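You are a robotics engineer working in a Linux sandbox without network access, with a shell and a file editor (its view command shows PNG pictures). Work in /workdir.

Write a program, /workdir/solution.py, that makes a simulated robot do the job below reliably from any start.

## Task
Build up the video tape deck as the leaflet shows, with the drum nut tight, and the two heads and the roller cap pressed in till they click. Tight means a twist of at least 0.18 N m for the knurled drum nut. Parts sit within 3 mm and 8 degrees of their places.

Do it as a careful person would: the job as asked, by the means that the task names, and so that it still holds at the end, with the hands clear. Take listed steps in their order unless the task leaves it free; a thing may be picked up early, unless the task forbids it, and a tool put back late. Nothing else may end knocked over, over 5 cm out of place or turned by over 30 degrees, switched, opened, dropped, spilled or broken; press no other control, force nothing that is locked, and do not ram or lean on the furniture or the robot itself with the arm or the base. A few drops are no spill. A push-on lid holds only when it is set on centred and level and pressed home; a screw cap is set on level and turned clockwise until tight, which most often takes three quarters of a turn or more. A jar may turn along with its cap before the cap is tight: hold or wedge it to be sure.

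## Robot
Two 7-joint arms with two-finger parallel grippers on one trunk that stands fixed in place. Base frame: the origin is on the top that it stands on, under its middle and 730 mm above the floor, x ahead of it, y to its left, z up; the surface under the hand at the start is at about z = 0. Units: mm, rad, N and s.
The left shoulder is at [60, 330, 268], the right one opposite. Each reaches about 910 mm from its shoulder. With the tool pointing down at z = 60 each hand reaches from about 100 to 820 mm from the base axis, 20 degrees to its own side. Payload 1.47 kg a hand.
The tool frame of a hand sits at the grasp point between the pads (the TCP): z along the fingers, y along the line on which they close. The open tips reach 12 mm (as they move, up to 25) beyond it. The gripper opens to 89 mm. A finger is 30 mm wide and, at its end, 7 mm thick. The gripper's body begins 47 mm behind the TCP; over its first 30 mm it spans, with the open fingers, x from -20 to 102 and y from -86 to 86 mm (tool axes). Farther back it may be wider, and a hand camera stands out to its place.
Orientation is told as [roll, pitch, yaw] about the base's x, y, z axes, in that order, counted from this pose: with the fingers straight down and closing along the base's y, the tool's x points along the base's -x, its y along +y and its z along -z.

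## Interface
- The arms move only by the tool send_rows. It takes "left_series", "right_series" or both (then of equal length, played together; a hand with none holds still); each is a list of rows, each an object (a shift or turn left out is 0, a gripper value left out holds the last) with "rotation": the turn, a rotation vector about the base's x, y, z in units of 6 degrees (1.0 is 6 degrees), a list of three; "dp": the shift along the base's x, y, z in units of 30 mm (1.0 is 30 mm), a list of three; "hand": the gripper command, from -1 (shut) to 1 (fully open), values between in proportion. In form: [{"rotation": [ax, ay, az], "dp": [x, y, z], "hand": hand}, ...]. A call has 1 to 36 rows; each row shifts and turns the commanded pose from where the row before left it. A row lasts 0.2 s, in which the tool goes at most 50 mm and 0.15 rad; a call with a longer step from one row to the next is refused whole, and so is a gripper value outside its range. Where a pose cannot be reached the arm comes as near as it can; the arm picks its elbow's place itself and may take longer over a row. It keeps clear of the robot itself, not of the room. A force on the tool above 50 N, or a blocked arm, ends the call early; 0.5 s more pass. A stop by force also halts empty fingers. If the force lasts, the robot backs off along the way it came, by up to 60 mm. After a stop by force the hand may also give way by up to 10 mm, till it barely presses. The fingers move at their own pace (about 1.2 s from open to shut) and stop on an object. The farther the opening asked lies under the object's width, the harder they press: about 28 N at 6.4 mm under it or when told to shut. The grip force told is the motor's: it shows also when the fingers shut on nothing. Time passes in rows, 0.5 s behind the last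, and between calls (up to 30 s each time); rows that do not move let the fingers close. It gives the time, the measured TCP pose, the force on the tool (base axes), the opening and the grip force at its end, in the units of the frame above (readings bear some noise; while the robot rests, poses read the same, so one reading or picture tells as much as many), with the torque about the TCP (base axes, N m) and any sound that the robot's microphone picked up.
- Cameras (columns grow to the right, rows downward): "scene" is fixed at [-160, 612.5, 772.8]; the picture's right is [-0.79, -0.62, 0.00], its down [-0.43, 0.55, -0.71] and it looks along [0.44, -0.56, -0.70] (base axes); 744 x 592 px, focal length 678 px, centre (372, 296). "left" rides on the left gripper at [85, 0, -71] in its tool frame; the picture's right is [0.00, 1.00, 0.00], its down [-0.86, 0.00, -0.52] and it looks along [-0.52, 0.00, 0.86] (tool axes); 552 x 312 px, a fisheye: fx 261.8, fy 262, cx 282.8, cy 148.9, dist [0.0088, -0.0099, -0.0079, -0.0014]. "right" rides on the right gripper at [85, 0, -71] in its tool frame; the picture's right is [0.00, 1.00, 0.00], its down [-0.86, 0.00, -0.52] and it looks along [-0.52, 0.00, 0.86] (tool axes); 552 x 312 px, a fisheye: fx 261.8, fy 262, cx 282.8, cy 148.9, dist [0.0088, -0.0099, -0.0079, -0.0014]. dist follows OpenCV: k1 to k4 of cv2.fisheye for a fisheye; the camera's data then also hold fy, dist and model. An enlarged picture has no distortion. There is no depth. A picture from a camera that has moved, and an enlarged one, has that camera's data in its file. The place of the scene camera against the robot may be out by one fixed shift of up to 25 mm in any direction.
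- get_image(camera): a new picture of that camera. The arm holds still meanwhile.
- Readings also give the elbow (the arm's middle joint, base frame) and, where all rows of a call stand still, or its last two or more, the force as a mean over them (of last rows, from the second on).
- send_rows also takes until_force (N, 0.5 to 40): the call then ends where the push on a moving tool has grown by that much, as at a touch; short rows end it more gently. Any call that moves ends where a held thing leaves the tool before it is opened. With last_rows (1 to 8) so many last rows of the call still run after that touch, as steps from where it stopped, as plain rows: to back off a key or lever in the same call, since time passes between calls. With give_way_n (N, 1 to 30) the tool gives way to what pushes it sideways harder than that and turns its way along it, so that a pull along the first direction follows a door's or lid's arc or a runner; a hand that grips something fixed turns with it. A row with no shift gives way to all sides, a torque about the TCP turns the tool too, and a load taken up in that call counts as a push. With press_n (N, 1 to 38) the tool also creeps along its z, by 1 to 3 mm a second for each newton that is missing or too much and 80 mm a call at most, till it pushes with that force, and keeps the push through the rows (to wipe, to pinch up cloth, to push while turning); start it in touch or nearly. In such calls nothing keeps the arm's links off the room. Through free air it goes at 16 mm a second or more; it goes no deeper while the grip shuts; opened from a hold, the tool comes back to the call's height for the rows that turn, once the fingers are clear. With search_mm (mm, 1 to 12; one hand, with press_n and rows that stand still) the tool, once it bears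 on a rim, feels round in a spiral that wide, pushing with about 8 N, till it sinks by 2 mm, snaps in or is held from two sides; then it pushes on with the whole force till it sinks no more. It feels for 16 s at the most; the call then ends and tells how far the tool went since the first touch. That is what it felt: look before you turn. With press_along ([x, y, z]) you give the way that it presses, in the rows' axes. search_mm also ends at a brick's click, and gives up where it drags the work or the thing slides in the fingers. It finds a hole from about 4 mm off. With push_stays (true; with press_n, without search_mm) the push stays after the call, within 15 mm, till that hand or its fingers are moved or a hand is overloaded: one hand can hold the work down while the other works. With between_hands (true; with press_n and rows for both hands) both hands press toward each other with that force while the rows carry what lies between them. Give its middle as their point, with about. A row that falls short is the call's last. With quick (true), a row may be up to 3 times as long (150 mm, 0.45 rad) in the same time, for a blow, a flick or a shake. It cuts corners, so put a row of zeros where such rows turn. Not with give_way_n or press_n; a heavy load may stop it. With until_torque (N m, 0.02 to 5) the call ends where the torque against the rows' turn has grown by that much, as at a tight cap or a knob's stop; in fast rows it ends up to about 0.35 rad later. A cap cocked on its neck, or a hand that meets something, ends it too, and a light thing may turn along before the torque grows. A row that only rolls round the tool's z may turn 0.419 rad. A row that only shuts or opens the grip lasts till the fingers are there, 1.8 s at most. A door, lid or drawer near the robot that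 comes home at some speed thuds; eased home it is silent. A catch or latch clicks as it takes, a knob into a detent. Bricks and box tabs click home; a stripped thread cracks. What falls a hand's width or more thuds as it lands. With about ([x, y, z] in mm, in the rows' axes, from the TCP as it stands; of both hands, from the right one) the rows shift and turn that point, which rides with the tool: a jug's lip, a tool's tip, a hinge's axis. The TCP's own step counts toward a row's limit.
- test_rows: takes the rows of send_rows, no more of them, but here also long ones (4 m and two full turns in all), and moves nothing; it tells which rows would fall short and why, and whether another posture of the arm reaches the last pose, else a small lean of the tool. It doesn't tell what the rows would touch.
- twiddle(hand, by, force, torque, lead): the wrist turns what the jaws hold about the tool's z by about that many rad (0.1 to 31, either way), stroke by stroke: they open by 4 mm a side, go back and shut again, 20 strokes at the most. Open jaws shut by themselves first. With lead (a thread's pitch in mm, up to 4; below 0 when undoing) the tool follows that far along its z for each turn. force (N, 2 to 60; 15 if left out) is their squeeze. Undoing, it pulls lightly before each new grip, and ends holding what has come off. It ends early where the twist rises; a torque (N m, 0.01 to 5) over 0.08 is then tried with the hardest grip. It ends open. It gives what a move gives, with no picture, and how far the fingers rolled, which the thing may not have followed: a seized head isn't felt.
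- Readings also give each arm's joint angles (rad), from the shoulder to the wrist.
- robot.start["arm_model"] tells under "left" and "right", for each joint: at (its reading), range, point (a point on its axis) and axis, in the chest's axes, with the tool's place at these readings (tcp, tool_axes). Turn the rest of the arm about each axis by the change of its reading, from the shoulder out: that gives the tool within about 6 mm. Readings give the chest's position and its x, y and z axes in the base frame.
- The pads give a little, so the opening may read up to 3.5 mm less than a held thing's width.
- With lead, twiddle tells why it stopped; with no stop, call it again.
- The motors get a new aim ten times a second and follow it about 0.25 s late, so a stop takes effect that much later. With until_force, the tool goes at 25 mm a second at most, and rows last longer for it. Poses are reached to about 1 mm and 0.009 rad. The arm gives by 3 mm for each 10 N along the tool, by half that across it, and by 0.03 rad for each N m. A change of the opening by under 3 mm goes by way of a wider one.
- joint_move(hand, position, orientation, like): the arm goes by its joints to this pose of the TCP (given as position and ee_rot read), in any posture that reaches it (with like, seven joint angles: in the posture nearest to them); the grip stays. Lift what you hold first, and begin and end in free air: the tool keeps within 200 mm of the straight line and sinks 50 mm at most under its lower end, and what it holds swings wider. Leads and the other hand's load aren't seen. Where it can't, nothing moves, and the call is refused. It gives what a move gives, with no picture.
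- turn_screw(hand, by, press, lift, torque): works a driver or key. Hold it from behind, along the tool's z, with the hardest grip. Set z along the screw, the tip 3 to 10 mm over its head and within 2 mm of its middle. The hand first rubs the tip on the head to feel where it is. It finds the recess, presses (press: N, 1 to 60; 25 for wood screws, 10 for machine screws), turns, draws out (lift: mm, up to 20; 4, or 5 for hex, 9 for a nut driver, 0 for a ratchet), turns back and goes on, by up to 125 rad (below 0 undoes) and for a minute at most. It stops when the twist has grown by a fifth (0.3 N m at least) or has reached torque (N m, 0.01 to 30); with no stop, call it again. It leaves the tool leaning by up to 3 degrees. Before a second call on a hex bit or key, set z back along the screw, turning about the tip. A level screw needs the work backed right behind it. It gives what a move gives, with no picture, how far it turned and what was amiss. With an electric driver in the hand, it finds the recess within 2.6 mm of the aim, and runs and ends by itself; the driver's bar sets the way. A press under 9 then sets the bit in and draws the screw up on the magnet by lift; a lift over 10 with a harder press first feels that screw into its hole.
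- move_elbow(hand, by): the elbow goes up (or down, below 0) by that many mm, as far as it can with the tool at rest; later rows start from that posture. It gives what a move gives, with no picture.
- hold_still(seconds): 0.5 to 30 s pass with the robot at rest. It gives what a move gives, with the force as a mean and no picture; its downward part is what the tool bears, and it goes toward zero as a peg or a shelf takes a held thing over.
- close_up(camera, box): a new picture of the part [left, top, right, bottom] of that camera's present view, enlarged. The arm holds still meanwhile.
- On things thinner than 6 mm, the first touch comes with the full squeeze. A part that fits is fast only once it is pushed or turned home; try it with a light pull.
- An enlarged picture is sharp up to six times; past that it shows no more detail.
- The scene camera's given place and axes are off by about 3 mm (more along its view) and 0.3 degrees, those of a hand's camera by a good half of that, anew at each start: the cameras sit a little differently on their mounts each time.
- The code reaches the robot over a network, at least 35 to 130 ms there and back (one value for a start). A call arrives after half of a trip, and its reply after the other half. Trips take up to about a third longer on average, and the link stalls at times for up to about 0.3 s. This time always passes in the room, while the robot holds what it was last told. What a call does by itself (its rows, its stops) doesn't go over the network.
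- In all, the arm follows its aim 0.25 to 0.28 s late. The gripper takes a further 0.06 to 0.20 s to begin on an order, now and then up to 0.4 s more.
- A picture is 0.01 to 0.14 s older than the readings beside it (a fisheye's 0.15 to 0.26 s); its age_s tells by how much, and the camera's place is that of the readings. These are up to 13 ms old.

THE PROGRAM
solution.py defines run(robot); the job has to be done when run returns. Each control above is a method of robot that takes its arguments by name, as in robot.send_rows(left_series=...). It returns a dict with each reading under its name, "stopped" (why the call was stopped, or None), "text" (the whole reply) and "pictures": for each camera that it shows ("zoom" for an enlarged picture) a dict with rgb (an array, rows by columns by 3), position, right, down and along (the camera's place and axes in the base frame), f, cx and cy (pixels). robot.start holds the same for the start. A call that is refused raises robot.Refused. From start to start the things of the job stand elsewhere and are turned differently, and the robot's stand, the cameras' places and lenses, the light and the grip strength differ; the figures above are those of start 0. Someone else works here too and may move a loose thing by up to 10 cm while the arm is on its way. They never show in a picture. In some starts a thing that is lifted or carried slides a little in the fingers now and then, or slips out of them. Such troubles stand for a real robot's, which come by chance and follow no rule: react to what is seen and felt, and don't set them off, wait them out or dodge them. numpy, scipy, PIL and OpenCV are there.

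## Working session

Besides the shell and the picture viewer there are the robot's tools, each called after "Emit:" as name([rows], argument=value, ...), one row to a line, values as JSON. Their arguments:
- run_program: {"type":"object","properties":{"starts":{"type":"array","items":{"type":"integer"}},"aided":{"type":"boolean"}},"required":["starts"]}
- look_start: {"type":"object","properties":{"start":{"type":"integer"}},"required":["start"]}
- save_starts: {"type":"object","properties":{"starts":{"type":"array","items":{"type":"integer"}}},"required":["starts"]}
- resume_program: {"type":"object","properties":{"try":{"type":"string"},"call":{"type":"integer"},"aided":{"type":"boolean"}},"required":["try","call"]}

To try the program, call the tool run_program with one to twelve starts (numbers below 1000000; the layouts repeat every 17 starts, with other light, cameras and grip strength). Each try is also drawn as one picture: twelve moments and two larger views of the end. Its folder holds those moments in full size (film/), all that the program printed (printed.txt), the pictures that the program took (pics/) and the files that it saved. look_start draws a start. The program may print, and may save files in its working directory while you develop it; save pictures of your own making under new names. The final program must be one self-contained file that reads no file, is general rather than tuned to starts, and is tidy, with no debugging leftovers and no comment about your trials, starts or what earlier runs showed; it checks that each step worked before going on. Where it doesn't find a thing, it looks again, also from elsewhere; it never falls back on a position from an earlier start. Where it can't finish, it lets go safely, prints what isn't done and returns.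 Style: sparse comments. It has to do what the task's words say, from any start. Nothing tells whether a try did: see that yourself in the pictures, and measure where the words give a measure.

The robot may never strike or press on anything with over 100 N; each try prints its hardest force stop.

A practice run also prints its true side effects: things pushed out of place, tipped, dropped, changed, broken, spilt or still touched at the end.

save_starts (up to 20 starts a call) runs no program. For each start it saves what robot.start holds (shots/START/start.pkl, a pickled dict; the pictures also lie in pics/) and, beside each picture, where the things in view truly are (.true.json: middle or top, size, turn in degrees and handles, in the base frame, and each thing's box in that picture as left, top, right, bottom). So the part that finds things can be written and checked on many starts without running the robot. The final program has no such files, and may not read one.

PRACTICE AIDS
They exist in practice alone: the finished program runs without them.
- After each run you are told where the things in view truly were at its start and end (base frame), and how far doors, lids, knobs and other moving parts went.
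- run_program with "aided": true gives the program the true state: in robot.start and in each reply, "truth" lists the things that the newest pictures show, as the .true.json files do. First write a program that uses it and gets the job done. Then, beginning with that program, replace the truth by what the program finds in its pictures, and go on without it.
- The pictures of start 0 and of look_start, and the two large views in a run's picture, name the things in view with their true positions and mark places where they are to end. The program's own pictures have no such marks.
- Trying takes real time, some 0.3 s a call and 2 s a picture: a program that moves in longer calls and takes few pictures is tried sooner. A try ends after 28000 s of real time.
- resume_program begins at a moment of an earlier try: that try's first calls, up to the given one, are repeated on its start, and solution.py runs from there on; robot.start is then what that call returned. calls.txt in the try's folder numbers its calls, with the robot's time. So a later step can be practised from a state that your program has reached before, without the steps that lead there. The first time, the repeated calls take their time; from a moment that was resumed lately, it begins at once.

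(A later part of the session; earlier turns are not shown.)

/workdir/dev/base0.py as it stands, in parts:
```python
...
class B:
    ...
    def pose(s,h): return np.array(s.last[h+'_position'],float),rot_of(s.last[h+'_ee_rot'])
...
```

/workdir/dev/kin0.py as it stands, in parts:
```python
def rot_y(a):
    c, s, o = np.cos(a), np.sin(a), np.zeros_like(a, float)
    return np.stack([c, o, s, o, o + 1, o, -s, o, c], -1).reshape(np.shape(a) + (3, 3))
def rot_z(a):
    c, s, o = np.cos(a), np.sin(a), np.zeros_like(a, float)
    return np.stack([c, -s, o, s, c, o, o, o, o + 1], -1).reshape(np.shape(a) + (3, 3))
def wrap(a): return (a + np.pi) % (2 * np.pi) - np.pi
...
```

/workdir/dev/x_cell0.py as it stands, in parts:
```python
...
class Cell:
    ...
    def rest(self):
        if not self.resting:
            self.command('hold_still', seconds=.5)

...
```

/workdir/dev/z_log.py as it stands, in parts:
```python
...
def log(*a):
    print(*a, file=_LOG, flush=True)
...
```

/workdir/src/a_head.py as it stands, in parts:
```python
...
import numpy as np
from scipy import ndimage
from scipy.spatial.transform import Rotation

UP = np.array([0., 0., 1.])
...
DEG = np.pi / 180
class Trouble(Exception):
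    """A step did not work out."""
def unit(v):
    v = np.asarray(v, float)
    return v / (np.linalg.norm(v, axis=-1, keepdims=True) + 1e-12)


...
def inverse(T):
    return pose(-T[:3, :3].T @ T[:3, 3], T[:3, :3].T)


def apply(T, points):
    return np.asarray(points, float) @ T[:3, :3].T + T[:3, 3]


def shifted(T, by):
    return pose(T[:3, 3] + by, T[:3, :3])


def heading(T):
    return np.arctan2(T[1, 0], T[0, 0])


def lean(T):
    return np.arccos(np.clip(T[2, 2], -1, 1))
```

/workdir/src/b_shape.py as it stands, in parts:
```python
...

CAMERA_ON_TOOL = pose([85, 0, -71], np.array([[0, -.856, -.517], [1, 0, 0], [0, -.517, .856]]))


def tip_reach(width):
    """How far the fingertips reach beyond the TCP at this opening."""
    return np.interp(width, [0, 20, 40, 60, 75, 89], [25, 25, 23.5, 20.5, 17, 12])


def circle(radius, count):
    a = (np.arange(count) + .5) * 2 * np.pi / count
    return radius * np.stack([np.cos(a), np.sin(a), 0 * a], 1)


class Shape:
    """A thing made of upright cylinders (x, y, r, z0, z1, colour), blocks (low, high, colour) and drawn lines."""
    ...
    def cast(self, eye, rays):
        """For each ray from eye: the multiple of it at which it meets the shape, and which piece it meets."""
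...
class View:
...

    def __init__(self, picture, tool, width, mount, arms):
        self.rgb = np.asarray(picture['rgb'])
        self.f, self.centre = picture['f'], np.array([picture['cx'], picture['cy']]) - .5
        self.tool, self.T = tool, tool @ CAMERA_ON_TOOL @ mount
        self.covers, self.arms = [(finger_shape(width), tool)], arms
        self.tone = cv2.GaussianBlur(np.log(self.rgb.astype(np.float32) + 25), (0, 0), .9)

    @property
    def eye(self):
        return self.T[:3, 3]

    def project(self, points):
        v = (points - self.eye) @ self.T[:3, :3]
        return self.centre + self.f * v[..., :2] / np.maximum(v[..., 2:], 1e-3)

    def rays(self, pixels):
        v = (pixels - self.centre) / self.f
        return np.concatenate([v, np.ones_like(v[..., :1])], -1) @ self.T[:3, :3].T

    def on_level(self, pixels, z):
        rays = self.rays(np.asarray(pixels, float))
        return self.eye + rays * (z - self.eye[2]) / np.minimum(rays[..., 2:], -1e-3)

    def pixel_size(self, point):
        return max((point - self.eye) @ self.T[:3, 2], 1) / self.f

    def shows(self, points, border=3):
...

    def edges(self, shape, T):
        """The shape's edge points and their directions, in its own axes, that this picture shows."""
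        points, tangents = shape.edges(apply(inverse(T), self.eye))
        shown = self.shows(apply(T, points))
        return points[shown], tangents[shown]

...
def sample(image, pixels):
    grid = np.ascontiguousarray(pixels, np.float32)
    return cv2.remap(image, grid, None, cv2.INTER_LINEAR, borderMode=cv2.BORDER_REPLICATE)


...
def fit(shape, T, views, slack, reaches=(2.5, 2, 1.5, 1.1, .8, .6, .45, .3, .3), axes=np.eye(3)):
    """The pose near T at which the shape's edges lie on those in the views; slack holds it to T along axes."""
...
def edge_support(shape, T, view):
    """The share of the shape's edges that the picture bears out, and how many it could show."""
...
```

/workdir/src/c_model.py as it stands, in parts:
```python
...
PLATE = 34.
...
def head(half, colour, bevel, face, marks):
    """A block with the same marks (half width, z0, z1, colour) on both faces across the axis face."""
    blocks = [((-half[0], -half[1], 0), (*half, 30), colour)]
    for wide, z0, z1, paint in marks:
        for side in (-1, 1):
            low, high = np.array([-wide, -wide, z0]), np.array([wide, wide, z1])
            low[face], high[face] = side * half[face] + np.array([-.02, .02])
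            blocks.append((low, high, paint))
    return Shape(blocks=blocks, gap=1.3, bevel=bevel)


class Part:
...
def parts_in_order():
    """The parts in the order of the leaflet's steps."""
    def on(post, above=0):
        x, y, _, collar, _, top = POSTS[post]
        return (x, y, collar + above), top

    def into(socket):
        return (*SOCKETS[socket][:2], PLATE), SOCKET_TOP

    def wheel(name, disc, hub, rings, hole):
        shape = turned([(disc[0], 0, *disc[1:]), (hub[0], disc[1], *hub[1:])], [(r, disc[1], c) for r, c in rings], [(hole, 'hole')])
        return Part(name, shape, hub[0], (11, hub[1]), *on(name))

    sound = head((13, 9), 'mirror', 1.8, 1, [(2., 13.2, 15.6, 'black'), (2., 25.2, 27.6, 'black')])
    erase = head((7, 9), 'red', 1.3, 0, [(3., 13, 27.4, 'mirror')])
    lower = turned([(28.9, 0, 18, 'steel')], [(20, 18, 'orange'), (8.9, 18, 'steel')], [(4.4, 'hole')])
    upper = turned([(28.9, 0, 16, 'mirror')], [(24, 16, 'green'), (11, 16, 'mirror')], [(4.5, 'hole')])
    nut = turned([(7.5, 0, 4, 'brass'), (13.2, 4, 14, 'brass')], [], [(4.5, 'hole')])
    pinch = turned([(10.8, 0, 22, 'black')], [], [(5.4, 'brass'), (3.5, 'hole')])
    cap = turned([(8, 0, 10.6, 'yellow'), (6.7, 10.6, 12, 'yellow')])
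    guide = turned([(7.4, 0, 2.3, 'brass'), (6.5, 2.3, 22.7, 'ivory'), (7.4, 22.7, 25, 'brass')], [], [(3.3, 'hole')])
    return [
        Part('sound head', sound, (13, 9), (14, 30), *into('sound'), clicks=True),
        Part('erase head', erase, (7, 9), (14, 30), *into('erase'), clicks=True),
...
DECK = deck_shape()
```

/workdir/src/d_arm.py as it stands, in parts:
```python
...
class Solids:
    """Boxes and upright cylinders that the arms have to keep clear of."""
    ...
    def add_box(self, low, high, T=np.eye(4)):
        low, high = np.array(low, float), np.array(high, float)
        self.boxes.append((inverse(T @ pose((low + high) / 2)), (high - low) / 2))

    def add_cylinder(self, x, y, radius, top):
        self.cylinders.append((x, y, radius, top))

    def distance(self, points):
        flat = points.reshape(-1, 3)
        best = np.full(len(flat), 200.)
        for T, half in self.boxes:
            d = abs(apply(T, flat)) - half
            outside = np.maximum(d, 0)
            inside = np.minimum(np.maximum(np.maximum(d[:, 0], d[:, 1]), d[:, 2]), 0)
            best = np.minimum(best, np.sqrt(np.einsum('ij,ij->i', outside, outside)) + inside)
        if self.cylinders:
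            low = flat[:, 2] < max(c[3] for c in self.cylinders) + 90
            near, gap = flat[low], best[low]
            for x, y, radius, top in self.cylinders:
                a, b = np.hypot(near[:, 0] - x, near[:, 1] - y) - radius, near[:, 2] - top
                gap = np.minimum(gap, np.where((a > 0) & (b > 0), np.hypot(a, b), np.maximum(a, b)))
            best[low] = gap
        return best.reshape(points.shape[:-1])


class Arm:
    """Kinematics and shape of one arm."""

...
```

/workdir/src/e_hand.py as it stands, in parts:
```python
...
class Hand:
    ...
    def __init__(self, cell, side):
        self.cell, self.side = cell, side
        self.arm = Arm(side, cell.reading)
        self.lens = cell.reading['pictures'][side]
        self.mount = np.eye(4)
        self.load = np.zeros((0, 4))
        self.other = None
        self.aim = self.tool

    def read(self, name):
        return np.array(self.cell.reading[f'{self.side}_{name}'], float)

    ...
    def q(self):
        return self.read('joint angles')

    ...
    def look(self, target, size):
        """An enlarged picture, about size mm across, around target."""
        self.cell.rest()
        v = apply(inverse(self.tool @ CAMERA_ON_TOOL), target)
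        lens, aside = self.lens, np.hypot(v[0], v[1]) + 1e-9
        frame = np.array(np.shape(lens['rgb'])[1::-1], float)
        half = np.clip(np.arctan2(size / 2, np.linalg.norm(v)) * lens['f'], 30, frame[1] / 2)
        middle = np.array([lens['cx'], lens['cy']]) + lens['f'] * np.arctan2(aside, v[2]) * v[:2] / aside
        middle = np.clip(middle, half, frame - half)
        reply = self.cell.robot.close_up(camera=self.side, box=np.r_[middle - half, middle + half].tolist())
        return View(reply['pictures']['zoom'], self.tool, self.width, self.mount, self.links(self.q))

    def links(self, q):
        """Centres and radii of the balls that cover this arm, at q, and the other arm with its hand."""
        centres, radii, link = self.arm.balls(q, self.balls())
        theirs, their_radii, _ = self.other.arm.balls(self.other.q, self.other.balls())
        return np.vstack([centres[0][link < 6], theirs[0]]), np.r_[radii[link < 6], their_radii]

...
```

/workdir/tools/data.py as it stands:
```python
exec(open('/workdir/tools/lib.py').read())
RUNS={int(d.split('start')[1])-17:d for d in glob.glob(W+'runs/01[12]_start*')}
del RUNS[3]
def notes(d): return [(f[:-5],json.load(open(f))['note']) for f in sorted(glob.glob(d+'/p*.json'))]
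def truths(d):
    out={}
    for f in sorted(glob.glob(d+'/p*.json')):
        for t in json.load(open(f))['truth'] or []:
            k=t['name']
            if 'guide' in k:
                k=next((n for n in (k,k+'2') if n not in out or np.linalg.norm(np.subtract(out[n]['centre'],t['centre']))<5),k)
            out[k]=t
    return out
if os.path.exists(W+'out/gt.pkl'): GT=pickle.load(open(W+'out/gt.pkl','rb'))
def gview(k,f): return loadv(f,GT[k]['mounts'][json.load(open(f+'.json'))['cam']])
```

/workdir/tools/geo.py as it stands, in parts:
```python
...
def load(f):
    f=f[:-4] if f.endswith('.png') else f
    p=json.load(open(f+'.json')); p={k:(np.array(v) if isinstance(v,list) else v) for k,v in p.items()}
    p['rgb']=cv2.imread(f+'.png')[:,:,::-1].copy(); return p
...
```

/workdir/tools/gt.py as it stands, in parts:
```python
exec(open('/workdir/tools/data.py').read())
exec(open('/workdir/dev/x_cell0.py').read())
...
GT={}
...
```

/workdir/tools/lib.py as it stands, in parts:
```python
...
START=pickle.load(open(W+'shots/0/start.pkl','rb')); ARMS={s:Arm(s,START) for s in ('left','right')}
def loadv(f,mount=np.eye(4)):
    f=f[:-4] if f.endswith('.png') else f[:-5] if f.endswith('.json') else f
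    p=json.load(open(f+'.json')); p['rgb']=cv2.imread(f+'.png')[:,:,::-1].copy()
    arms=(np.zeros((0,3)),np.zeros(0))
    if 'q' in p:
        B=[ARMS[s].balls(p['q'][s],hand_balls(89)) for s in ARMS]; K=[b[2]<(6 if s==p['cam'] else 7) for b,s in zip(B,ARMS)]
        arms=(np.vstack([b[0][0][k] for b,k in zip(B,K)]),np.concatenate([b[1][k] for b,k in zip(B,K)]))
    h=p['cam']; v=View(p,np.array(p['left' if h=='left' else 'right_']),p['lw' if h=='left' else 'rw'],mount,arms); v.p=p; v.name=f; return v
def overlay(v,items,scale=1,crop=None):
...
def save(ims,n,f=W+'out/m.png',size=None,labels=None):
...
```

```bash
cd /workdir; python3 - <<'EOF'
s=open('src/b_shape.py').read()
s=s.replace('''[0, -.517, .856]]))

''','''[0, -.517, .856]]))
COLOURS = {  # log ratios to the mat: warmth, spread; greenness, its rise with warmth, spread; brightness, spread
    'mat': (0, .05, 0, .04, .02, -.15, .45), 'wood': (.76, .055, .06, .14, .02, 0, .45),
    'plate': (.57, .06, .1, .41, .014, .3, .35), 'brass': (1.2, .2, .26, .28, .028, 0, .6),
    'yellow': (1.62, .2, .5, .45, .022, 0, .35), 'amber': (1.65, .25, .07, .05, .035, -.1, .45),
    'orange': (1.48, .28, -.17, .08, .03, -.25, .45), 'red': (1.05, .24, -.32, -.23, .06, -.2, .6),
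    'green': (.18, .08, .44, -1.5, .11, -.05, .35), 'blue': (-.52, .17, -.05, -.11, .03, -.35, .4),
    'black': (.38, .08, .01, .04, .03, -.95, .28), 'grey': (.31, .045, .02, .17, .018, .05, .32),
    'ivory': (.45, .08, .05, .14, .018, .3, .36), 'steel': (.36, .05, .02, .18, .02, .35, .35),
    'mirror': (.38, .07, .02, .1, .02, .25, .5)}

''',1)
s=s.replace('''    def __init__(self, picture, tool, width, mount, arms):''','''    def __init__(self, picture, tool, width, mount, arms, mat):''')
s=s.replace('''(0, 0), .9)

''','''(0, 0), .9)
        self.mat, self.maps = mat, {}

''',1)
s=s.replace('''    def edges(self, shape, T):
''','''    def likeness(self, colour):
        """How well each pixel answers to a named colour, from 0 to 1."""
        if colour not in self.maps:
            smooth = cv2.GaussianBlur(self.rgb.astype(np.float32), (0, 0), .8)
            r, g, b = cv2.split(np.log((smooth + 8) / np.float32(self.mat + 8)))
            warm, warm_by, green, rise, green_by, bright, bright_by = COLOURS[colour]
            away = (((r - b - warm) / warm_by) ** 2 + ((g - (r + b) / 2 - green - rise * (r - b - warm)) / green_by) ** 2
                    + (((r + g + b) / 3 - bright) / bright_by) ** 2)
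            self.maps[colour] = 1 / (1 + (away / 8) ** 3)
        return self.maps[colour]

    def ground(self):
        return np.maximum(self.likeness('mat'), self.likeness('wood'))

    def odds(self, colour):
        """From -1 to 1: how much each pixel speaks for a thing of this colour rather than the ground."""
        if ('odds', colour) not in self.maps:
            odds = (1.3 * self.likeness(colour) - .3) * (1 - self.ground()) - self.ground()
            self.maps['odds', colour] = np.maximum(odds, -.1) if colour in ('steel', 'mirror') else odds
        return self.maps['odds', colour]

    def grain(self):
        """Strength and doubled angle of the edges at a scale of about a millimetre."""
        if 'grain' not in self.maps:
            scale = max(.6 / self.pixel_size(self.on_level(np.array(self.rgb.shape[1::-1]) / 2, 0)), .7)
            smooth = cv2.GaussianBlur(self.tone, (0, 0), scale) * scale
            x, y = np.gradient(smooth, axis=(1, 0))
            self.maps['grain'] = np.dstack([(x * x - y * y).sum(2), 2 * (x * y).sum(2)]) / ((x * x + y * y).sum(2) + .004)[..., None]
        return self.maps['grain']

    def edges(self, shape, T):
''',1)
open('src/b_shape.py','w').write(s)
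s=open('src/c_model.py').read()
s=s.replace("[(20, 18, 'orange'), (8.9","[(20, 18, 'amber'), (8.9")
open('src/c_model.py','w').write(s)
s=open('src/e_hand.py').read()
s=s.replace("self.mount, self.links(self.q))","self.mount, self.links(self.q), self.mat)").replace("        self.mount = np.eye(4)\n","        self.mount, self.mat = np.eye(4), None\n")
open('src/e_hand.py','w').write(s)
s=open('tools/lib.py').read()
s=s.replace("mount,arms); v.p","mount,arms,mat); v.p").replace("def loadv(f,mount=np.eye(4)):","def loadv(f,mount=np.eye(4),mat=None):").replace("[a-e]_","[a-h]_")
open('tools/lib.py','w').write(s)
s=open('tools/data.py').read()
s=s.replace("def gview(k,f): return loadv(f,GT[k]['mounts'][json.load(open(f+'.json'))['cam']])","def gview(k,f):\n    c=json.load(open(f+'.json'))['cam']; return loadv(f,GT[k]['mounts'][c],GT[k].get('ref',{}).get(c))")
open('tools/data.py','w').write(s)
EOF
cat > src/f_room.py <<'EOF'
# ---------------------------------------------------------------- the room

CELL = 3.
PLAN_X, PLAN_Y = np.meshgrid(np.arange(-120, 800, CELL), np.arange(-620, 620, CELL))
BOARD_TOP = 9.
BOARD = Shape(blocks=[((-110, -150, BOARD_TOP - .8), (110, 150, BOARD_TOP), 'wood')], gap=5)


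def mat_colour(views):
    """The mat's colour to this camera; it is the bluest large thing on the table."""
    rgb = np.vstack([cv2.blur(view.rgb, (3, 3))[::4, ::4].reshape(-1, 3) for view in views]).astype(float)
    warmth = np.log((rgb[:, 0] + 8) / (rgb[:, 2] + 8))
    return np.median(rgb[warmth < np.percentile(warmth, 10) + .1], 0)


def plan(views, paint, z):
    """A map of the table at height z: the mean of what paint gives for the views that show each place."""
    points = np.dstack([PLAN_X, PLAN_Y, 0 * PLAN_X + z])
    total, count = 0 * PLAN_X, 0 * PLAN_X
    for view in views:
        shown = view.shows(points)
        total += shown * sample(paint(view), view.project(points))
        count += shown
    return total / np.maximum(count, 1)


def best_rectangle(values, half, yaws, rim=10):
    """The pose of the rectangle that holds high values and has low ones round it, and their mean inside."""
    reach = int(np.hypot(*half) / CELL + 2 * rim / CELL)
    x, y = np.mgrid[-reach:reach + 1, -reach:reach + 1][::-1] * CELL
    found = []
    for yaw in yaws:
        out = np.maximum(abs(x * np.cos(yaw) + y * np.sin(yaw)) - half[0], abs(y * np.cos(yaw) - x * np.sin(yaw)) - half[1])
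        inside = np.clip(.5 - out / CELL, 0, 1)
        score = cv2.filter2D(values.astype(np.float32), -1, 2 * inside - (out < rim), borderType=cv2.BORDER_CONSTANT)
        at = np.unravel_index(score.argmax(), score.shape)
        found.append((score[at] / inside.sum(), pose((PLAN_X[at], PLAN_Y[at], 0), rot_z(yaw))))
    return max(found, key=lambda f: f[0])


def level(T):
    return pose([*T[:2, 3], 0], rot_z(heading(T)))


def fit_flat(shape, T, views, reaches=(5, 4, 3, 2, 1.5, 1, .7, .5, .4)):
    return level(fit(shape, T, views, [20, 20, .01, 1e-4, 1e-4, .2], reaches))


def support(shape, T, views):
    """The share of the shape's edges that these views bear out."""
    shares, counts = np.array([edge_support(shape, T, view) for view in views]).T
    return shares @ counts / max(counts.sum(), 1)


class Room:
    """The walls, the leaflet, the boards and the deck; until they are seen, the room is taken to be narrow."""

    def __init__(self):
        self.left, self.right = 450., -490.
        self.leaflet, self.leaflet_half = pose((500, -30, 0)), 300.
        self.boards, self.deck = [], None

    def measure(self, views):
        mat = plan(views, lambda view: 2 * view.likeness('mat') - 1, 0)
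        rows = PLAN_Y[(mat > .5).sum(1) > 50, 0]
        if not len(rows) or np.ptp(rows) < 800:
            raise Trouble('the mat is not seen')
        self.right, self.left = rows.min() - 28, rows.max() + 30
        paper = plan(views, lambda view: 1 - 2 * view.ground() - view.likeness('plate'), 0) * (PLAN_X > 430)
        score, T = best_rectangle(paper, (20, 212), np.arange(-10, 11) * DEG, 16)
        if score > .5:
            self.leaflet, self.leaflet_half = T @ pose((-20, 0, 0)), 216.
        wood = plan(views, lambda view: view.likeness('wood') - view.likeness('mat'), BOARD_TOP)
        self.boards = []
        for side in (PLAN_Y > 0) & (PLAN_Y < rows.max()), (PLAN_Y < 0) & (PLAN_Y > rows.min()):
            score, T = best_rectangle(wood * side, (110, 150), np.arange(0, 180, 3) * DEG)
            if score > .5:
                self.boards.append(fit_flat(BOARD, T, views))

    def find_deck(self, views):
        plate = plan(views, lambda view: .7 * view.likeness('plate') + .3 - 1.3 * view.ground(), PLATE)
        _, T = best_rectangle(plate * (PLAN_X < self.leaflet[0, 3] + 10), (133, 98), np.arange(0, 180, 3) * DEG)
        poses = [fit_flat(DECK, T @ pose(R=rot_z(a)), views) for a in (0, np.pi)]
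        shares = [support(DECK, T, views) for T in poses]
        self.last = shares
        if max(shares) < .35:
            raise Trouble('the deck is not seen')
        self.deck = poses[np.argmax(shares)]

    def levels(self, point, reach):
        """The heights of what a thing within reach of this point may rest on."""
        found, covered = [], False
        for T, half, top in [(board, (110, 150), BOARD_TOP) for board in self.boards] + [(self.deck, (131, 96), PLATE)]:
            out = (abs(apply(inverse(T), point)[:2]) - half).max()
            found += [top] * bool(out < reach)
            covered |= out < -reach
        return sorted(set(found + [0.] * (not covered)))

    def solids(self, floor=0.):
        solids, big = Solids(), 2000
        solids.add_box((-big, -big, -100), (big, big, floor))
        solids.add_box((-big, -big, 0), (big, self.right, big))
        solids.add_box((-big, self.left, 0), (big, big, 400))
        solids.add_box((self.leaflet[0, 3] + 205, -big, 0), (big, big, big))
        solids.add_box((-70, -35, 0), (92, 35, 115))
        solids.add_box((-300, -40, 0), (25, 40, 1200))
        solids.add_cylinder(0, 0, 55, 60)
        for y in (-330, 330):
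            solids.add_cylinder(60, y, 64, 25)
        for front, top in ((-2, 70), (20, 135), (44, 200), (66, 268)):
            solids.add_box((front, -self.leaflet_half, 0), (195, self.leaflet_half, top), self.leaflet)
        return solids
EOF
cat > tools/t_room.py <<'EOF'
exec(open('/workdir/tools/data.py').read())
for k in GT:
    t0=time.time(); G=GT[k]; vs=[loadv(f) for f,n in notes(RUNS[k]) if n=='tile']; T=G['truth']; e=[]
    for cam in ('left','right'):
        m=mat_colour([v for v in vs if v.p['cam']==cam]); e.append(np.log(m/G['ref'][cam]))
        for v in vs:
            if v.p['cam']==cam: v.mat=m
    r=Room(); r.measure(vs); r.find_deck(vs); L=T['tape deck leaflet']
    B=sorted([t for n,t in T.items() if 'board' in n],key=lambda t:-t['centre'][1])
    print(k,'mat %.2f'%abs(np.array(e)-np.mean(e,1)[:,None]).max(),r.left,r.right,'leaf',(r.leaflet[:2,3]-L['centre'][:2]).round(),round(heading(r.leaflet)/DEG-L['yaw']-90),'boards',[((b[:2,3]-t['centre'][:2]).round().tolist(),round((heading(b)/DEG-t['yaw']+45)%90-45)) for b,t in zip(r.boards,B)],'deck',(r.deck[:2,3]-G['deck'][:2,3]).round(1),round(wrap(heading(r.deck)-heading(G['deck']))/DEG,1),np.array(r.last),'%.0fs'%(time.time()-t0),flush=True)
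EOF
python3 tools/t_room.py
```

```text
0 mat 0.02 493.0 -495.0 leaf [-99.  -3.] 0 boards [([-2.0, -3.0], 0), ([0.0, -2.0], 0)] deck [-1.8 -2.6] 0.2 [0.11 0.5 ] 5s
1 mat 0.01 445.0 -543.0 leaf [-100.    0.] -1 boards [([0.0, 1.0], 0), ([1.0, 1.0], 0)] deck [-1.6  0.1] -0.2 [0.46 0.17] 5s
2 mat 0.01 493.0 -495.0 leaf [-97.  -3.] 0 boards [([1.0, -1.0], 2), ([2.0, -2.0], 0)] deck [ 1.3 -1.4] -0.4 [0.46 0.09] 5sTraceback (most recent call last):
  File "/workdir/tools/t_room.py", line 8, in <module>
    r=Room(); r.measure(vs); r.find_deck(vs); L=T['tape deck leaflet']
                             ~~~~~~~~~~~^^^^
  File "/workdir/src/f_room.py", line 87, in find_deck
    raise Trouble('the deck is not seen')
Trouble: the deck is not seen
```

```bash
cd /workdir; sed -i 's/if max(shares) < .35:/if max(shares) < .22:/; s/np.arange(0, 180, 3) \* DEG/np.arange(0, 180, 2) * DEG/' src/f_room.py; python3 tools/t_room.py
```

```text
0 mat 0.02 493.0 -495.0 leaf [-99.  -3.] 0 boards [([-2.0, -3.0], 0), ([0.0, -2.0], 0)] deck [-1.8 -2.7] 0.2 [0.11 0.5 ] 5s
1 mat 0.01 445.0 -543.0 leaf [-100.    0.] -1 boards [([0.0, 1.0], 0), ([1.0, 1.0], 0)] deck [-1.6  0.1] -0.2 [0.46 0.17] 5s
2 mat 0.01 493.0 -495.0 leaf [-97.  -3.] 0 boards [([1.0, -1.0], 2), ([2.0, -2.0], 0)] deck [ 1.3 -1.4] -0.4 [0.46 0.09] 6s
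4 mat 0.01 496.0 -495.0 leaf [-100.   -3.] 0 boards [([1.0, 1.0], 0), ([-4.0, -1.0], 0)] deck [-0.2  0.2] -0.7 [0.1  0.31] 7s
5 mat 0.01 442.0 -543.0 leaf [-97.  -4.] 0 boards [([2.0, -2.0], 0), ([1.0, -0.0], 0)] deck [ 1.  -0.3] 0.1 [0.13 0.5 ] 5s
6 mat 0.01 499.0 -495.0 leaf [-94.   1.] 0 boards [([4.0, 4.0], 0), ([1.0, -0.0], 0)] deck [3. 3.] -0.1 [0.06 0.43] 6s
7 mat 0.01 442.0 -540.0 leaf [-97.  -2.] 0 boards [([1.0, -2.0], 0), ([1.0, 3.0], 0)] deck [ 1.2 -1.2] 0.3 [0.13 0.36] 5s
8 mat 0.01 445.0 -546.0 leaf [-98.   2.] 0 boards [([1.0, 1.0], 0), ([-1.0, -1.0], 0)] deck [-0.1  0.7] -0.0 [0.17 0.47] 5s
10 mat 0.01 493.0 -495.0 leaf [-97.   1.] 0 boards [([-1.0, -2.0], 0), ([-1.0, 0.0], 1)] deck [-1.  -0.3] 0.1 [0.09 0.53] 6s
11 mat 0.01 496.0 -492.0 leaf [-99.  -2.] -1 boards [([1.0, -0.0], 0), ([-0.0, 3.0], 0)] deck [0.3 0.3] -0.1 [0.13 0.49] 5s
12 mat 0.01 496.0 -495.0 leaf [-98.  -2.] 0 boards [([-0.0, -1.0], 0), ([-0.0, -1.0], 0)] deck [-0.4 -1. ] -0.1 [0.08 0.58] 5s
13 mat 0.01 493.0 -495.0 leaf [-98.  -2.] 0 boards [([1.0, 0.0], 0), ([-0.0, -2.0], 0)] deck [0.3 0.1] 0.1 [0.12 0.49] 7s
14 mat 0.01 442.0 -546.0 leaf [-97.  -3.] 1 boards [([-1.0, -1.0], 0), ([1.0, -1.0], 0)] deck [ 1.6 -1.1] 0.0 [0.16 0.48] 7s
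15 mat 0.01 496.0 -495.0 leaf [-95.   1.] 0 boards [([-0.0, -1.0], -1), ([3.0, -0.0], 0)] deck [-0.9  0.4] 0.3 [0.38 0.06] 5s
16 mat 0.01 496.0 -492.0 leaf [-98.  -3.] 0 boards [([-0.0, -0.0], 0), ([0.0, 3.0], 0)] deck [-0.8 -0.4] -0.1 [0.45 0.14] 5s
```

```bash
cd /workdir; python3 - <<'EOF'
s=open('src/b_shape.py').read()
s=s.replace('''    def likeness(self, colour):
''','''    def clear(self):
        """1 where the table shows, 0 behind the robot and at the picture's border."""
        if 'clear' not in self.maps:
            high, wide = self.rgb.shape[:2]
            shown = self.shows(self.on_level(np.dstack(np.mgrid[1.5:high:4, 1.5:wide:4][::-1]), 10))
            self.maps['clear'] = cv2.resize(shown.astype(np.float32), (wide, high))
        return self.maps['clear']

    def likeness(self, colour):
''',1)
s=s.replace("self.maps['odds', colour] = np.maximum(odds, -.1) if colour in ('steel', 'mirror') else odds","self.maps['odds', colour] = np.maximum(odds, -.1 if colour in ('steel', 'mirror') else -1) * self.clear()")
s=s.replace('''            self.maps['grain'] = np.dstack([(x * x - y * y).sum(2), 2 * (x * y).sum(2)]) / ((x * x + y * y).sum(2) + .004)[..., None]
''','''            weight = self.clear() / ((x * x + y * y).sum(2) + .004)
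            self.maps['grain'] = np.dstack([(x * x - y * y).sum(2) * weight, 2 * (x * y).sum(2) * weight])
''')
open('src/b_shape.py','w').write(s)
s=open('src/f_room.py').read()
s=s.replace('''        shown = view.shows(points)
        total += shown * sample(paint(view), view.project(points))
        count += shown
''','''        pixels = view.project(points)
        total += sample(paint(view) * view.clear(), pixels)
        count += sample(view.clear(), pixels)
''')
open('src/f_room.py','w').write(s)
EOF
cat > src/g_find.py <<'EOF'
# ---------------------------------------------------------------- finding the parts

def resting_turns(part, detail):
    """Ways in which a part may be turned as it rests: roughly (0), finely (1), or with the rare ones too (2)."""
    def ring(tilt, count, spin=0., span=2 * np.pi):
        return [rot_z(a) @ rot_y(tilt * DEG) @ rot_z(spin) for a in np.arange(count) * span / count]

    if part.round:
        turns = [np.eye(3)] + (ring(14, 8) + ring(28, 14) + ring(43, 18) if detail else ring(25, 7) + ring(45, 7))
        if part.two_ended:
            return turns + ring(90, 12, span=np.pi) + (ring(68, 20) if detail else [])
        if detail == 2:
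            turns += [R for tilt in range(60, 170, 15) for R in ring(tilt, int(22 * np.sin(tilt * DEG)))]
        return turns + ring(90, 12) + ring(180, 1)
    turns = ring(0, 12, span=np.pi)
    for spin in (0, np.pi / 2):
        turns += ring(90, 24, spin) if detail else ring(90, 8, spin, np.pi)
        turns += [R for tilt in (22, 45, 68, 112, 150) for R in ring(tilt, 20, spin)] if detail == 2 else []
    return turns + ring(180, 12 * bool(detail), span=np.pi) if detail else turns


def evidence(part, T, view, shifts=np.zeros((1, 3))):
    """What the picture's colours and edges say for the part at T, moved by each shift, and the most they could say."""
    shape, middle = part.shape, part.middle(T)
    eye, centre = apply(inverse(T), view.eye), view.project(middle)
    moves = view.project(middle + shifts) - centre
    step = np.hypot(part.radius, part.height / 2) / 10
    pixels = centre + np.mgrid[-11:12, -11:12].reshape(2, -1).T * step / view.pixel_size(middle)
    reach, piece = shape.cast(eye, view.rays(pixels) @ T[:3, :3])
    colours = np.where(np.isfinite(reach), shape.colours[piece], '')
    score, most = np.zeros(len(shifts)), 0.
    for colour in set(colours) & set(COLOURS):
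        at = pixels[colours == colour, None]
        score += .3 * step ** 2 * sample(view.odds(colour), at + moves).sum(0)
        most += .3 * step ** 2 * sample(view.clear(), at).sum()
    points, tangents = shape.edges(eye)
    at = view.project(apply(T, points))
    along = view.project(apply(T, points + tangents)) - at
    length = np.linalg.norm(along, axis=1) * view.pixel_size(middle) * shape.gap
    x, y = unit(along).T
    grain = sample(view.grain(), at[:, None] + moves)
    score += (length * (y * y - x * x)) @ grain[..., 0] - (length * 2 * x * y) @ grain[..., 1]
    return score, most + length @ sample(view.clear(), at[:, None])[:, 0]


def guesses(part, views, near, reach, room, detail):
    """(score, share of the best possible, pose) for each way that the part may rest near a point, best first."""
    steps = np.arange(-reach, reach + .1, 1.2)
    shifts = np.stack(np.meshgrid(steps, steps, [0.]), -1).reshape(-1, 3)
    found = []
    for R in resting_turns(part, detail):
        low = (part.shape.points @ R.T)[:, 2].min()
        for z in room.levels(near, reach + part.radius):
            T = pose([*(near - R[:, 2] * part.height / 2)[:2], z - low], R)
            score, most = (sum(column) for column in zip(*[evidence(part, T, view, shifts) for view in views]))
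            found.append((score.max(), score.max() / max(most, 30), shifted(T, shifts[score.argmax()])))
    return sorted(found, key=lambda guess: -guess[0])


def spots(part, views, free, count):
    """Points on the table where the part's colours gather."""
    colours = set(part.shape.colours) & set(COLOURS)
    paint = plan(views, lambda view: np.max([view.likeness(c) for c in colours], 0) * (1 - view.ground()), part.height * .8)
    paint *= free
    sigma = part.radius / CELL * .6
    amount = ndimage.gaussian_filter(paint, sigma) - ndimage.gaussian_filter(paint, 3 * sigma)
    peaks = np.argwhere((amount == ndimage.maximum_filter(amount, 7)) & (amount > .04) & free)
    return [np.array([PLAN_X[i, j], PLAN_Y[i, j], part.height / 2])
            for i, j in sorted(peaks, key=lambda peak: -amount[tuple(peak)])[:count]]


def sightings(parts, views, room, free, count=6):
    """(score, name, pose) of whatever looks like one of the parts in the survey's views, best first."""
    found = []
    for part in {part.name: part for part in parts}.values():
        for point in spots(part, views, free, count):
            clearness = [sample(view.clear(), view.project(point + circle(part.radius, 8))[None]).mean()
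                         + .5 * unit(view.eye - point)[2] for view in views]
            score, share, T = guesses(part, [views[np.argmax(clearness)]], point, 9, room, 0)[0]
            if share > .15:
                found.append((score * share, part.name, T, share))
    return sorted(found, key=lambda sighting: -sighting[0])
EOF
cat > tools/t_surv.py <<'EOF'
exec(open('/workdir/tools/data.py').read())
ks=[int(a) for a in sys.argv[1:]] or list(GT); OUT={}
for k in ks:
    t0=time.time(); G=GT[k]; vs=[gview(k,f) for f,n in notes(RUNS[k]) if n=='tile']
    r=Room(); r.measure(vs); r.find_deck(vs); P=parts_in_order()
    pts=np.dstack([PLAN_X,PLAN_Y,0*PLAN_X+20]); S=r.solids(-50); S.add_box((-133,-98,0),(133,98,50),r.deck)
    free=(S.distance(pts)>4)&(PLAN_Y<r.left-20)&(PLAN_Y>r.right+20)
    F=sightings(P,vs,r,free); line=[]; rest=[]
    for sc,name,T,share in F:
        kind=next(p for p in P if p.name==name)
        if any(p.T is not None and np.linalg.norm((p.middle()-kind.middle(T))[:2])<.7*(p.radius+kind.radius) for p in P): continue
        p=next((p for p in P if p.name==name and p.T is None),None)
        if p: p.T=T; p.share=share
        else: rest.append('%s%d'%(name[:5],100*share))
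    for p in P:
        d=min(np.linalg.norm((p.middle()-q.middle(g['T']))[:2]) for q,g in zip(P,G['parts']) if q.name==p.name) if p.T is not None else 999
        line.append('%d%s'%(100*getattr(p,'share',0),'' if d<4 else '(%s %d)'%(p.name,d)))
    print(k,' '.join(line),rest,'%.0fs'%(time.time()-t0),flush=True)
EOF
(python3 tools/t_surv.py 0 1 2 4 5 6 7 8 > /tmp/o1 & python3 tools/t_surv.py 10 11 12 13 14 15 16 > /tmp/o2; wait; cat /tmp/o1 /tmp/o2)
```

```text
0 62(sound head 466) 70 44 87 85 69 80 68 69 46 78 69 77 68 ['head 82', 'head 58', 'large45', 'sound68', 'lower40', 'large38', 'sound50', 'lower38', 'head 38', 'guide50', 'grey 36', 'guide40', 'guide34', 'large17', 'erase16'] 19s
1 78 69 83 86 57 59 81 86 58(guide roller 5) 77 77 67 59 81 ['grey 65'] 18s
2 77 66 78 86 50(drum nut 4) 68 83 54 42(guide roller 602) 73 78 67 77 70 ['head 86', 'sound48', 'guide36', 'clutc28', 'clutc18'] 18s
4 60(sound head 886) 54 83 85(head drum 659) 70 62 78 39(guide roller 865) 37(guide roller 334) 75 50(large gear 237) 66 0(black reel 999) 65(grey reel 165) ['grey 63', 'head 54', 'lower49', 'large45', 'head 45', 'head 34', 'large33', 'lower32', 'sound42', 'sound36', 'drum 28'] 16s
5 88 0(erase head 999) 64 91(head drum 681) 92 64 69 65 64 71 22(large gear 680) 61 78 82 ['head 80', 'grey 39', 'guide36'] 20s
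6 78 69 44 78 89 71 80 75 80 63 92 68 73 80 ['head 57', 'head 43', 'large38', 'lower33', 'sound43', 'sound37', 'guide47', 'guide38', 'black17'] 16s
7 71 72 85 89(head drum 824) 90 58 80 86 59 63 54(large gear 623) 51 76 84 ['head 69', 'head 61', 'lower65', 'clutc42', 'pinch19'] 15s
8 69 61 82 82 90 66 81 76 56 72 78 62 77 59 ['head 65', 'lower47', 'sound44', 'grey 26', 'black26', 'guide34'] 17s
10 61(sound head 568) 67 69(lower drum 4) 82(head drum 861) 85 70 81 40(guide roller 837) 0(guide roller 999) 71 41(large gear 764) 67 81 73 ['head 52', 'lower71', 'head 44', 'lower48', 'sound36', 'drum 19'] 19s
11 60(sound head 535) 73 77 87(head drum 426) 33 59 80 74 68 68 68(large gear 487) 69 77 86 ['lower75', 'head 75', 'head 57', 'head 62', 'large53', 'lower52', 'sound75', 'grey 24', 'guide46', 'erase17', 'guide16'] 17s
12 80 74 78 90 84 58 77 70 65 73 80 66 74 89 ['head 83', 'sound62', 'large43', 'guide41', 'guide33'] 15s
13 63(sound head 492) 70 80 85 85 66 77 72 59 72 78 70 53 76 ['head 82', 'grey 66', 'head 53', 'large42', 'sound56', 'sound43', 'guide43', 'guide37', 'clutc21', 'pinch23'] 16s
14 60 77 59(lower drum 308) 84 89 61 82 86 46 74 79 69 77 84 ['head 61', 'lower51', 'grey 22', 'guide22'] 15s
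15 68 75 81 92(head drum 460) 76 64 80 90 65 78 40(large gear 445) 63 75 73 ['head 80', 'head 48', 'large29', 'sound42', 'guide38'] 18s
16 82 0(erase head 999) 85 84 60 65 83 81 55 70 79 67 70 80 ['head 84', 'grey 73', 'head 69', 'sound57', 'sound41', 'guide42', 'clutc31'] 19s
```

```bash
cd /workdir; cat > /tmp/a.py <<'EOF'
exec(open('/workdir/tools/data.py').read())
ims=[];lab=[]
for k in (4,10,16):
    G=GT[k]; vs=[gview(k,f) for f,n in notes(RUNS[k]) if n=='tile']
    r=Room(); r.measure(vs); r.find_deck(vs); P=parts_in_order()
    pts=np.dstack([PLAN_X,PLAN_Y,0*PLAN_X+20]); S=r.solids(-50); S.add_box((-133,-98,0),(133,98,50),r.deck)
    free=(S.distance(pts)>4)&(PLAN_Y<r.left-20)&(PLAN_Y>r.right+20)
    n=0
    for sc,name,T,share in sightings(P,vs,r,free):
        p=next(p for p in P if p.name==name); X=p.middle(T)
        if min(np.linalg.norm((X-q.middle(g['T']))[:2]) for q,g in zip(P,G['parts']) if q.name==name)<8: continue
        v=max(vs,key=lambda view:sample(view.clear(), view.project(X + circle(p.radius, 8))[None]).mean()+ .5 * unit(view.eye - X)[2])
        ims.append(overlay(v,[(p.shape,T)],1.5,(X,100))); lab.append('%s %d %d,%d'%(name[:7],100*share,*X[:2])); n+=1
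        if n==14: break
save(ims,7,size=160,labels=lab)
EOF
python3 /tmp/a.py
```

```text
(no output)
```

View /workdir/out/m.png

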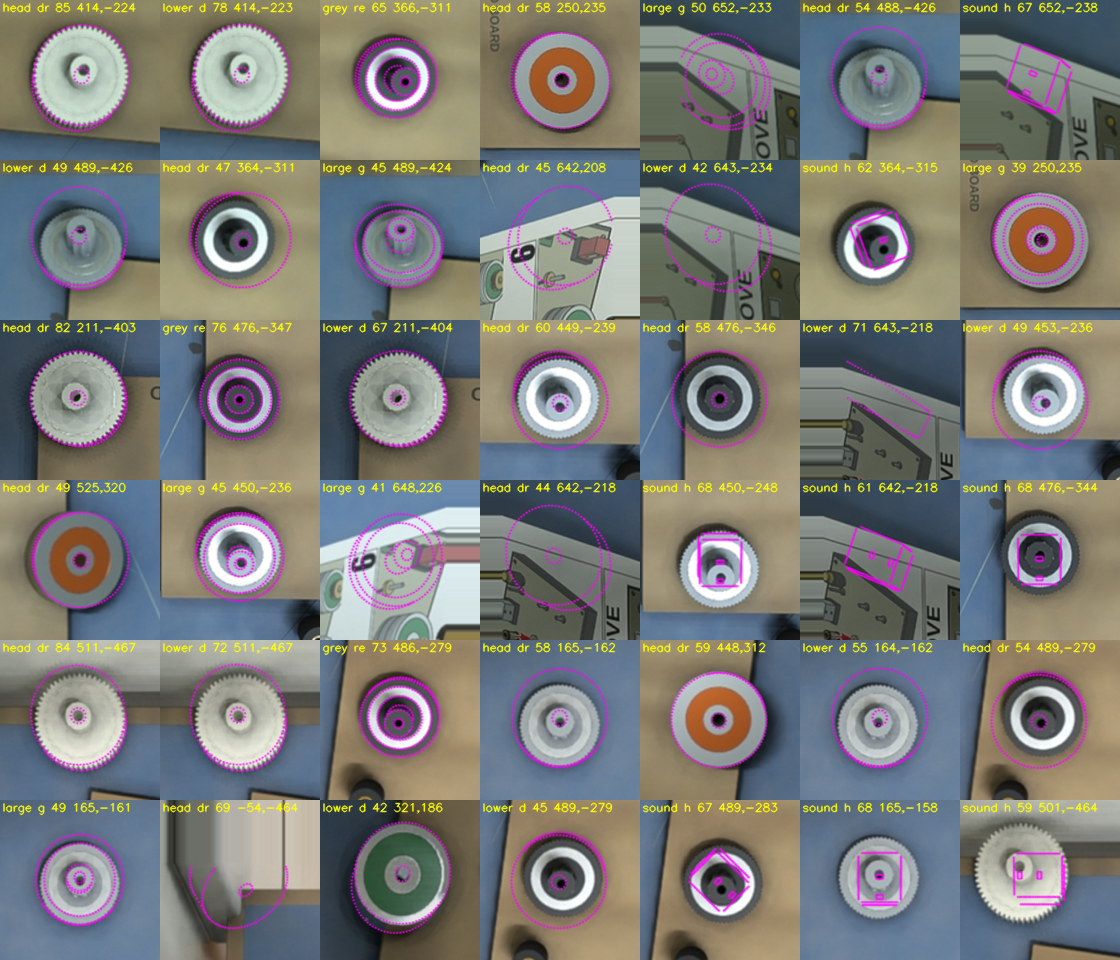

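```bash
cd /workdir; python3 - <<'EOF'
s=open('src/d_arm.py').read()
s=s.replace('''        return best.reshape(points.shape[:-1])
''','''        return best.reshape(points.shape[:-1])

    def hides(self, eye, points):
        return (self.distance(points + np.linspace(0, .7, 12)[:, None, None] * (eye - points)) < 0).any(0)
''')
open('src/d_arm.py','w').write(s)
s=open('src/c_model.py').read()
s=s.replace("27.4, 'mirror')","27.4, 'mark')").replace("[(2., 13.2, 15.6, 'black'), (2., 25.2, 27.6, 'black')]","[(2., 13.2, 15.6), (2., 25.2, 27.6)]").replace("(3., 13, 27.4, 'mark')","(3., 13, 27.4)")
s=s.replace("(half width, z0, z1, colour) on both","(half width, z0, z1) on both").replace("for wide, z0, z1, paint in marks","for wide, z0, z1 in marks").replace("blocks.append((low, high, paint))","blocks.append((low, high, 'mark'))")
open('src/c_model.py','w').write(s)
s=open('src/a_head.py').read()
s=s.replace("from scipy import ndimage\n","from scipy import ndimage\nfrom scipy.optimize import linear_sum_assignment\n")
open('src/a_head.py','w').write(s)
s=open('src/g_find.py').read()
s=s.replace("    return turns + ring(180, 12 * bool(detail), span=np.pi) if detail else turns","    return turns + ring(180, 12, span=np.pi) if detail else turns")
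s=s.replace("            found.append((score.max(), score.max() / max(most, 30), shifted(T, shifts[score.argmax()])))",
"            best = score.max() * likely(part, T)\n            found.append((best, best / max(most, 60), shifted(T, shifts[score.argmax()])))")
s=s.replace('''def evidence(''','''def likely(part, T):
    """Parts seldom rest upside down, and flat ones seldom on their rims."""
    tall = part.height > 1.8 * part.radius
    return 1. if lean(T) < (100 if tall else 55) * DEG or part.two_ended else .97 if not part.round else .75


def evidence(''')
a=s.index("def spots(")
s=s[:a]+'''def spots(part, views, free, count=7):
    """Points on the table where the part's colours gather."""
    colours = set(part.shape.colours) & set(COLOURS)
    paint = free * plan(views, lambda view: np.max([view.likeness(c) for c in colours], 0) * (1 - view.ground()), part.height * .8)
    sigma = part.radius / CELL * .6
    amount = ndimage.gaussian_filter(paint, sigma) - ndimage.gaussian_filter(paint, 3 * sigma)
    peaks = np.argwhere((amount == ndimage.maximum_filter(amount, 7)) & (amount > .04) & free)
    return [np.array([PLAN_X[i, j], PLAN_Y[i, j], part.height / 2])
            for i, j in sorted(peaks, key=lambda peak: -amount[tuple(peak)])[:count]]


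def sightings(part, views, room, free):
    """(worth, share, pose) of whatever looks like the part in the views."""
    found = []
    for point in spots(part, views, free):
        clearness = [sample(view.clear(), view.project(point + circle(part.radius, 8))[None]).mean()
                     + .5 * unit(view.eye - point)[2] for view in views]
        score, share, T = guesses(part, [views[np.argmax(clearness)]], point, 9, room, 0)[0]
        if share > .2:
            found.append((score * share, share, T))
    return found


def share_out(parts, views, room, free):
    """Gives each part the pose of a sighting of its own, or None, so that together they explain the views best."""
    places, doubtful = [], parts
    for _ in range(2):
        seen = [(part, *sighting) for part in {p.name: p for p in doubtful}.values() for sighting in sightings(part, views, room, free)]
        for part, worth, share, T in sorted(seen, key=lambda sighting: -sighting[1]):
            place = next((p for p in places if np.linalg.norm((p[0] - part.middle(T))[:2]) < .6 * (p[1] + part.radius)), None)
            if place is None:
                place = part.middle(T), part.radius, {}
                places.append(place)
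            if worth > place[2].get(part.name, (0,))[0]:
                place[2][part.name] = worth, share, T
        table = [[place[2].get(part.name, (0, 0, None)) for place in places] + [(0, 0, None)] * len(parts) for part in parts]
        _, chosen = linear_sum_assignment([[entry[0] for entry in row] for row in table], maximize=True)
        doubtful = []
        for part, row, k in zip(parts, table, chosen):
            _, part.share, part.T = row[k]
            if part.share < .5:
                doubtful.append(part)
            else:
                free = free & ~near_on_plan(part.middle(), part.radius + 4)


def near_on_plan(point, reach):
    return np.hypot(PLAN_X - point[0], PLAN_Y - point[1]) < reach
'''
open('src/g_find.py','w').write(s)
EOF
cat > tools/t_surv.py <<'EOF'
exec(open('/workdir/tools/data.py').read())
ks=[int(a) for a in sys.argv[1:]] or list(GT); OUT={}
for k in ks:
    t0=time.time(); G=GT[k]; vs=[gview(k,f) for f,n in notes(RUNS[k]) if n=='tile']
    r=Room(); r.measure(vs); r.find_deck(vs); P=parts_in_order()
    pts=np.dstack([PLAN_X,PLAN_Y,0*PLAN_X+20]); S=r.solids(-50); S.add_box((-133,-98,0),(133,98,PLATE),r.deck)
    for v in vs: v.covers.append((S,np.eye(4))); v.maps={}
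    free=(S.distance(pts)>4)&(PLAN_Y<r.left-20)&(PLAN_Y>r.right+20)
    share_out(P,vs,r,free); line=[]
    for p in P:
        d=min(np.linalg.norm((p.middle()-q.middle(g['T']))[:2]) for q,g in zip(P,G['parts']) if q.name==p.name) if p.T is not None else 999
        line.append('%d%s'%(100*getattr(p,'share',0),'' if d<4 else '(%s %d)'%(p.name,d)))
    pickle.dump((r.__dict__,[p.T for p in P]),open(W+'out/surv%d.pkl'%k,'wb'))
    print(k,' '.join(line),'%.0fs'%(time.time()-t0),flush=True)
EOF
cat > tools/par.sh <<'EOF'
#!/bin/bash
export OMP_NUM_THREADS=1 OPENBLAS_NUM_THREADS=1
cd /workdir; python3 $1 0 1 2 4 5 6 7 8 > /tmp/o1 2>&1 & python3 $1 10 11 12 13 14 15 16 > /tmp/o2 2>&1; wait; cat /tmp/o1 /tmp/o2
EOF
chmod +x tools/par.sh; tools/par.sh tools/t_surv.py
```

```text
0 69 71 28 87 85 69 80 68 69 46 78 69 77 68 19s
1 78 70 83 86 71 59 81 86 58(guide roller 5) 77 77 67 59 81 16s
2 77 67 78 86 60 68 83 54 35(guide roller 970) 73 78 67 77 70 19s
4 44 55 83 34 83 62 78 46 39(guide roller 865) 75 80 66 62 63 21s
5 88 57(erase head 4) 64 80 92 64 69 65 64 71 80 61 78 82 21s
6 78 69 34 78 89 71 80 80 75 63 80 68 73 80 17s
7 71 72 85 61 90 58 80 86 59 63 78 51 76 84 18s
8 70 62 82 82 90 66 81 76 56 72 78 62 77 59 21s
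10 57 68 69(lower drum 4) 52 85 70 81 55 40(guide roller 837) 71 78 67 81 73 17s
11 75 73 77 57 40 59 80 74 68 68 80 69 77 86 17s
12 82 74 78 90 84 58 77 70 65 73 80 66 74 89 18s
13 56 71 80 85 85 66 77 59 72 72 78 70 53 76 19s
14 59 78 51 84 89 61 82 86 46 74 79 69 77 84 18s
15 69 76 81 80 76 64 80 90 65 78 78 63 75 73 18s
16 82 54 85 84 67 65 83 81 55 70 79 67 70 80 17s
```

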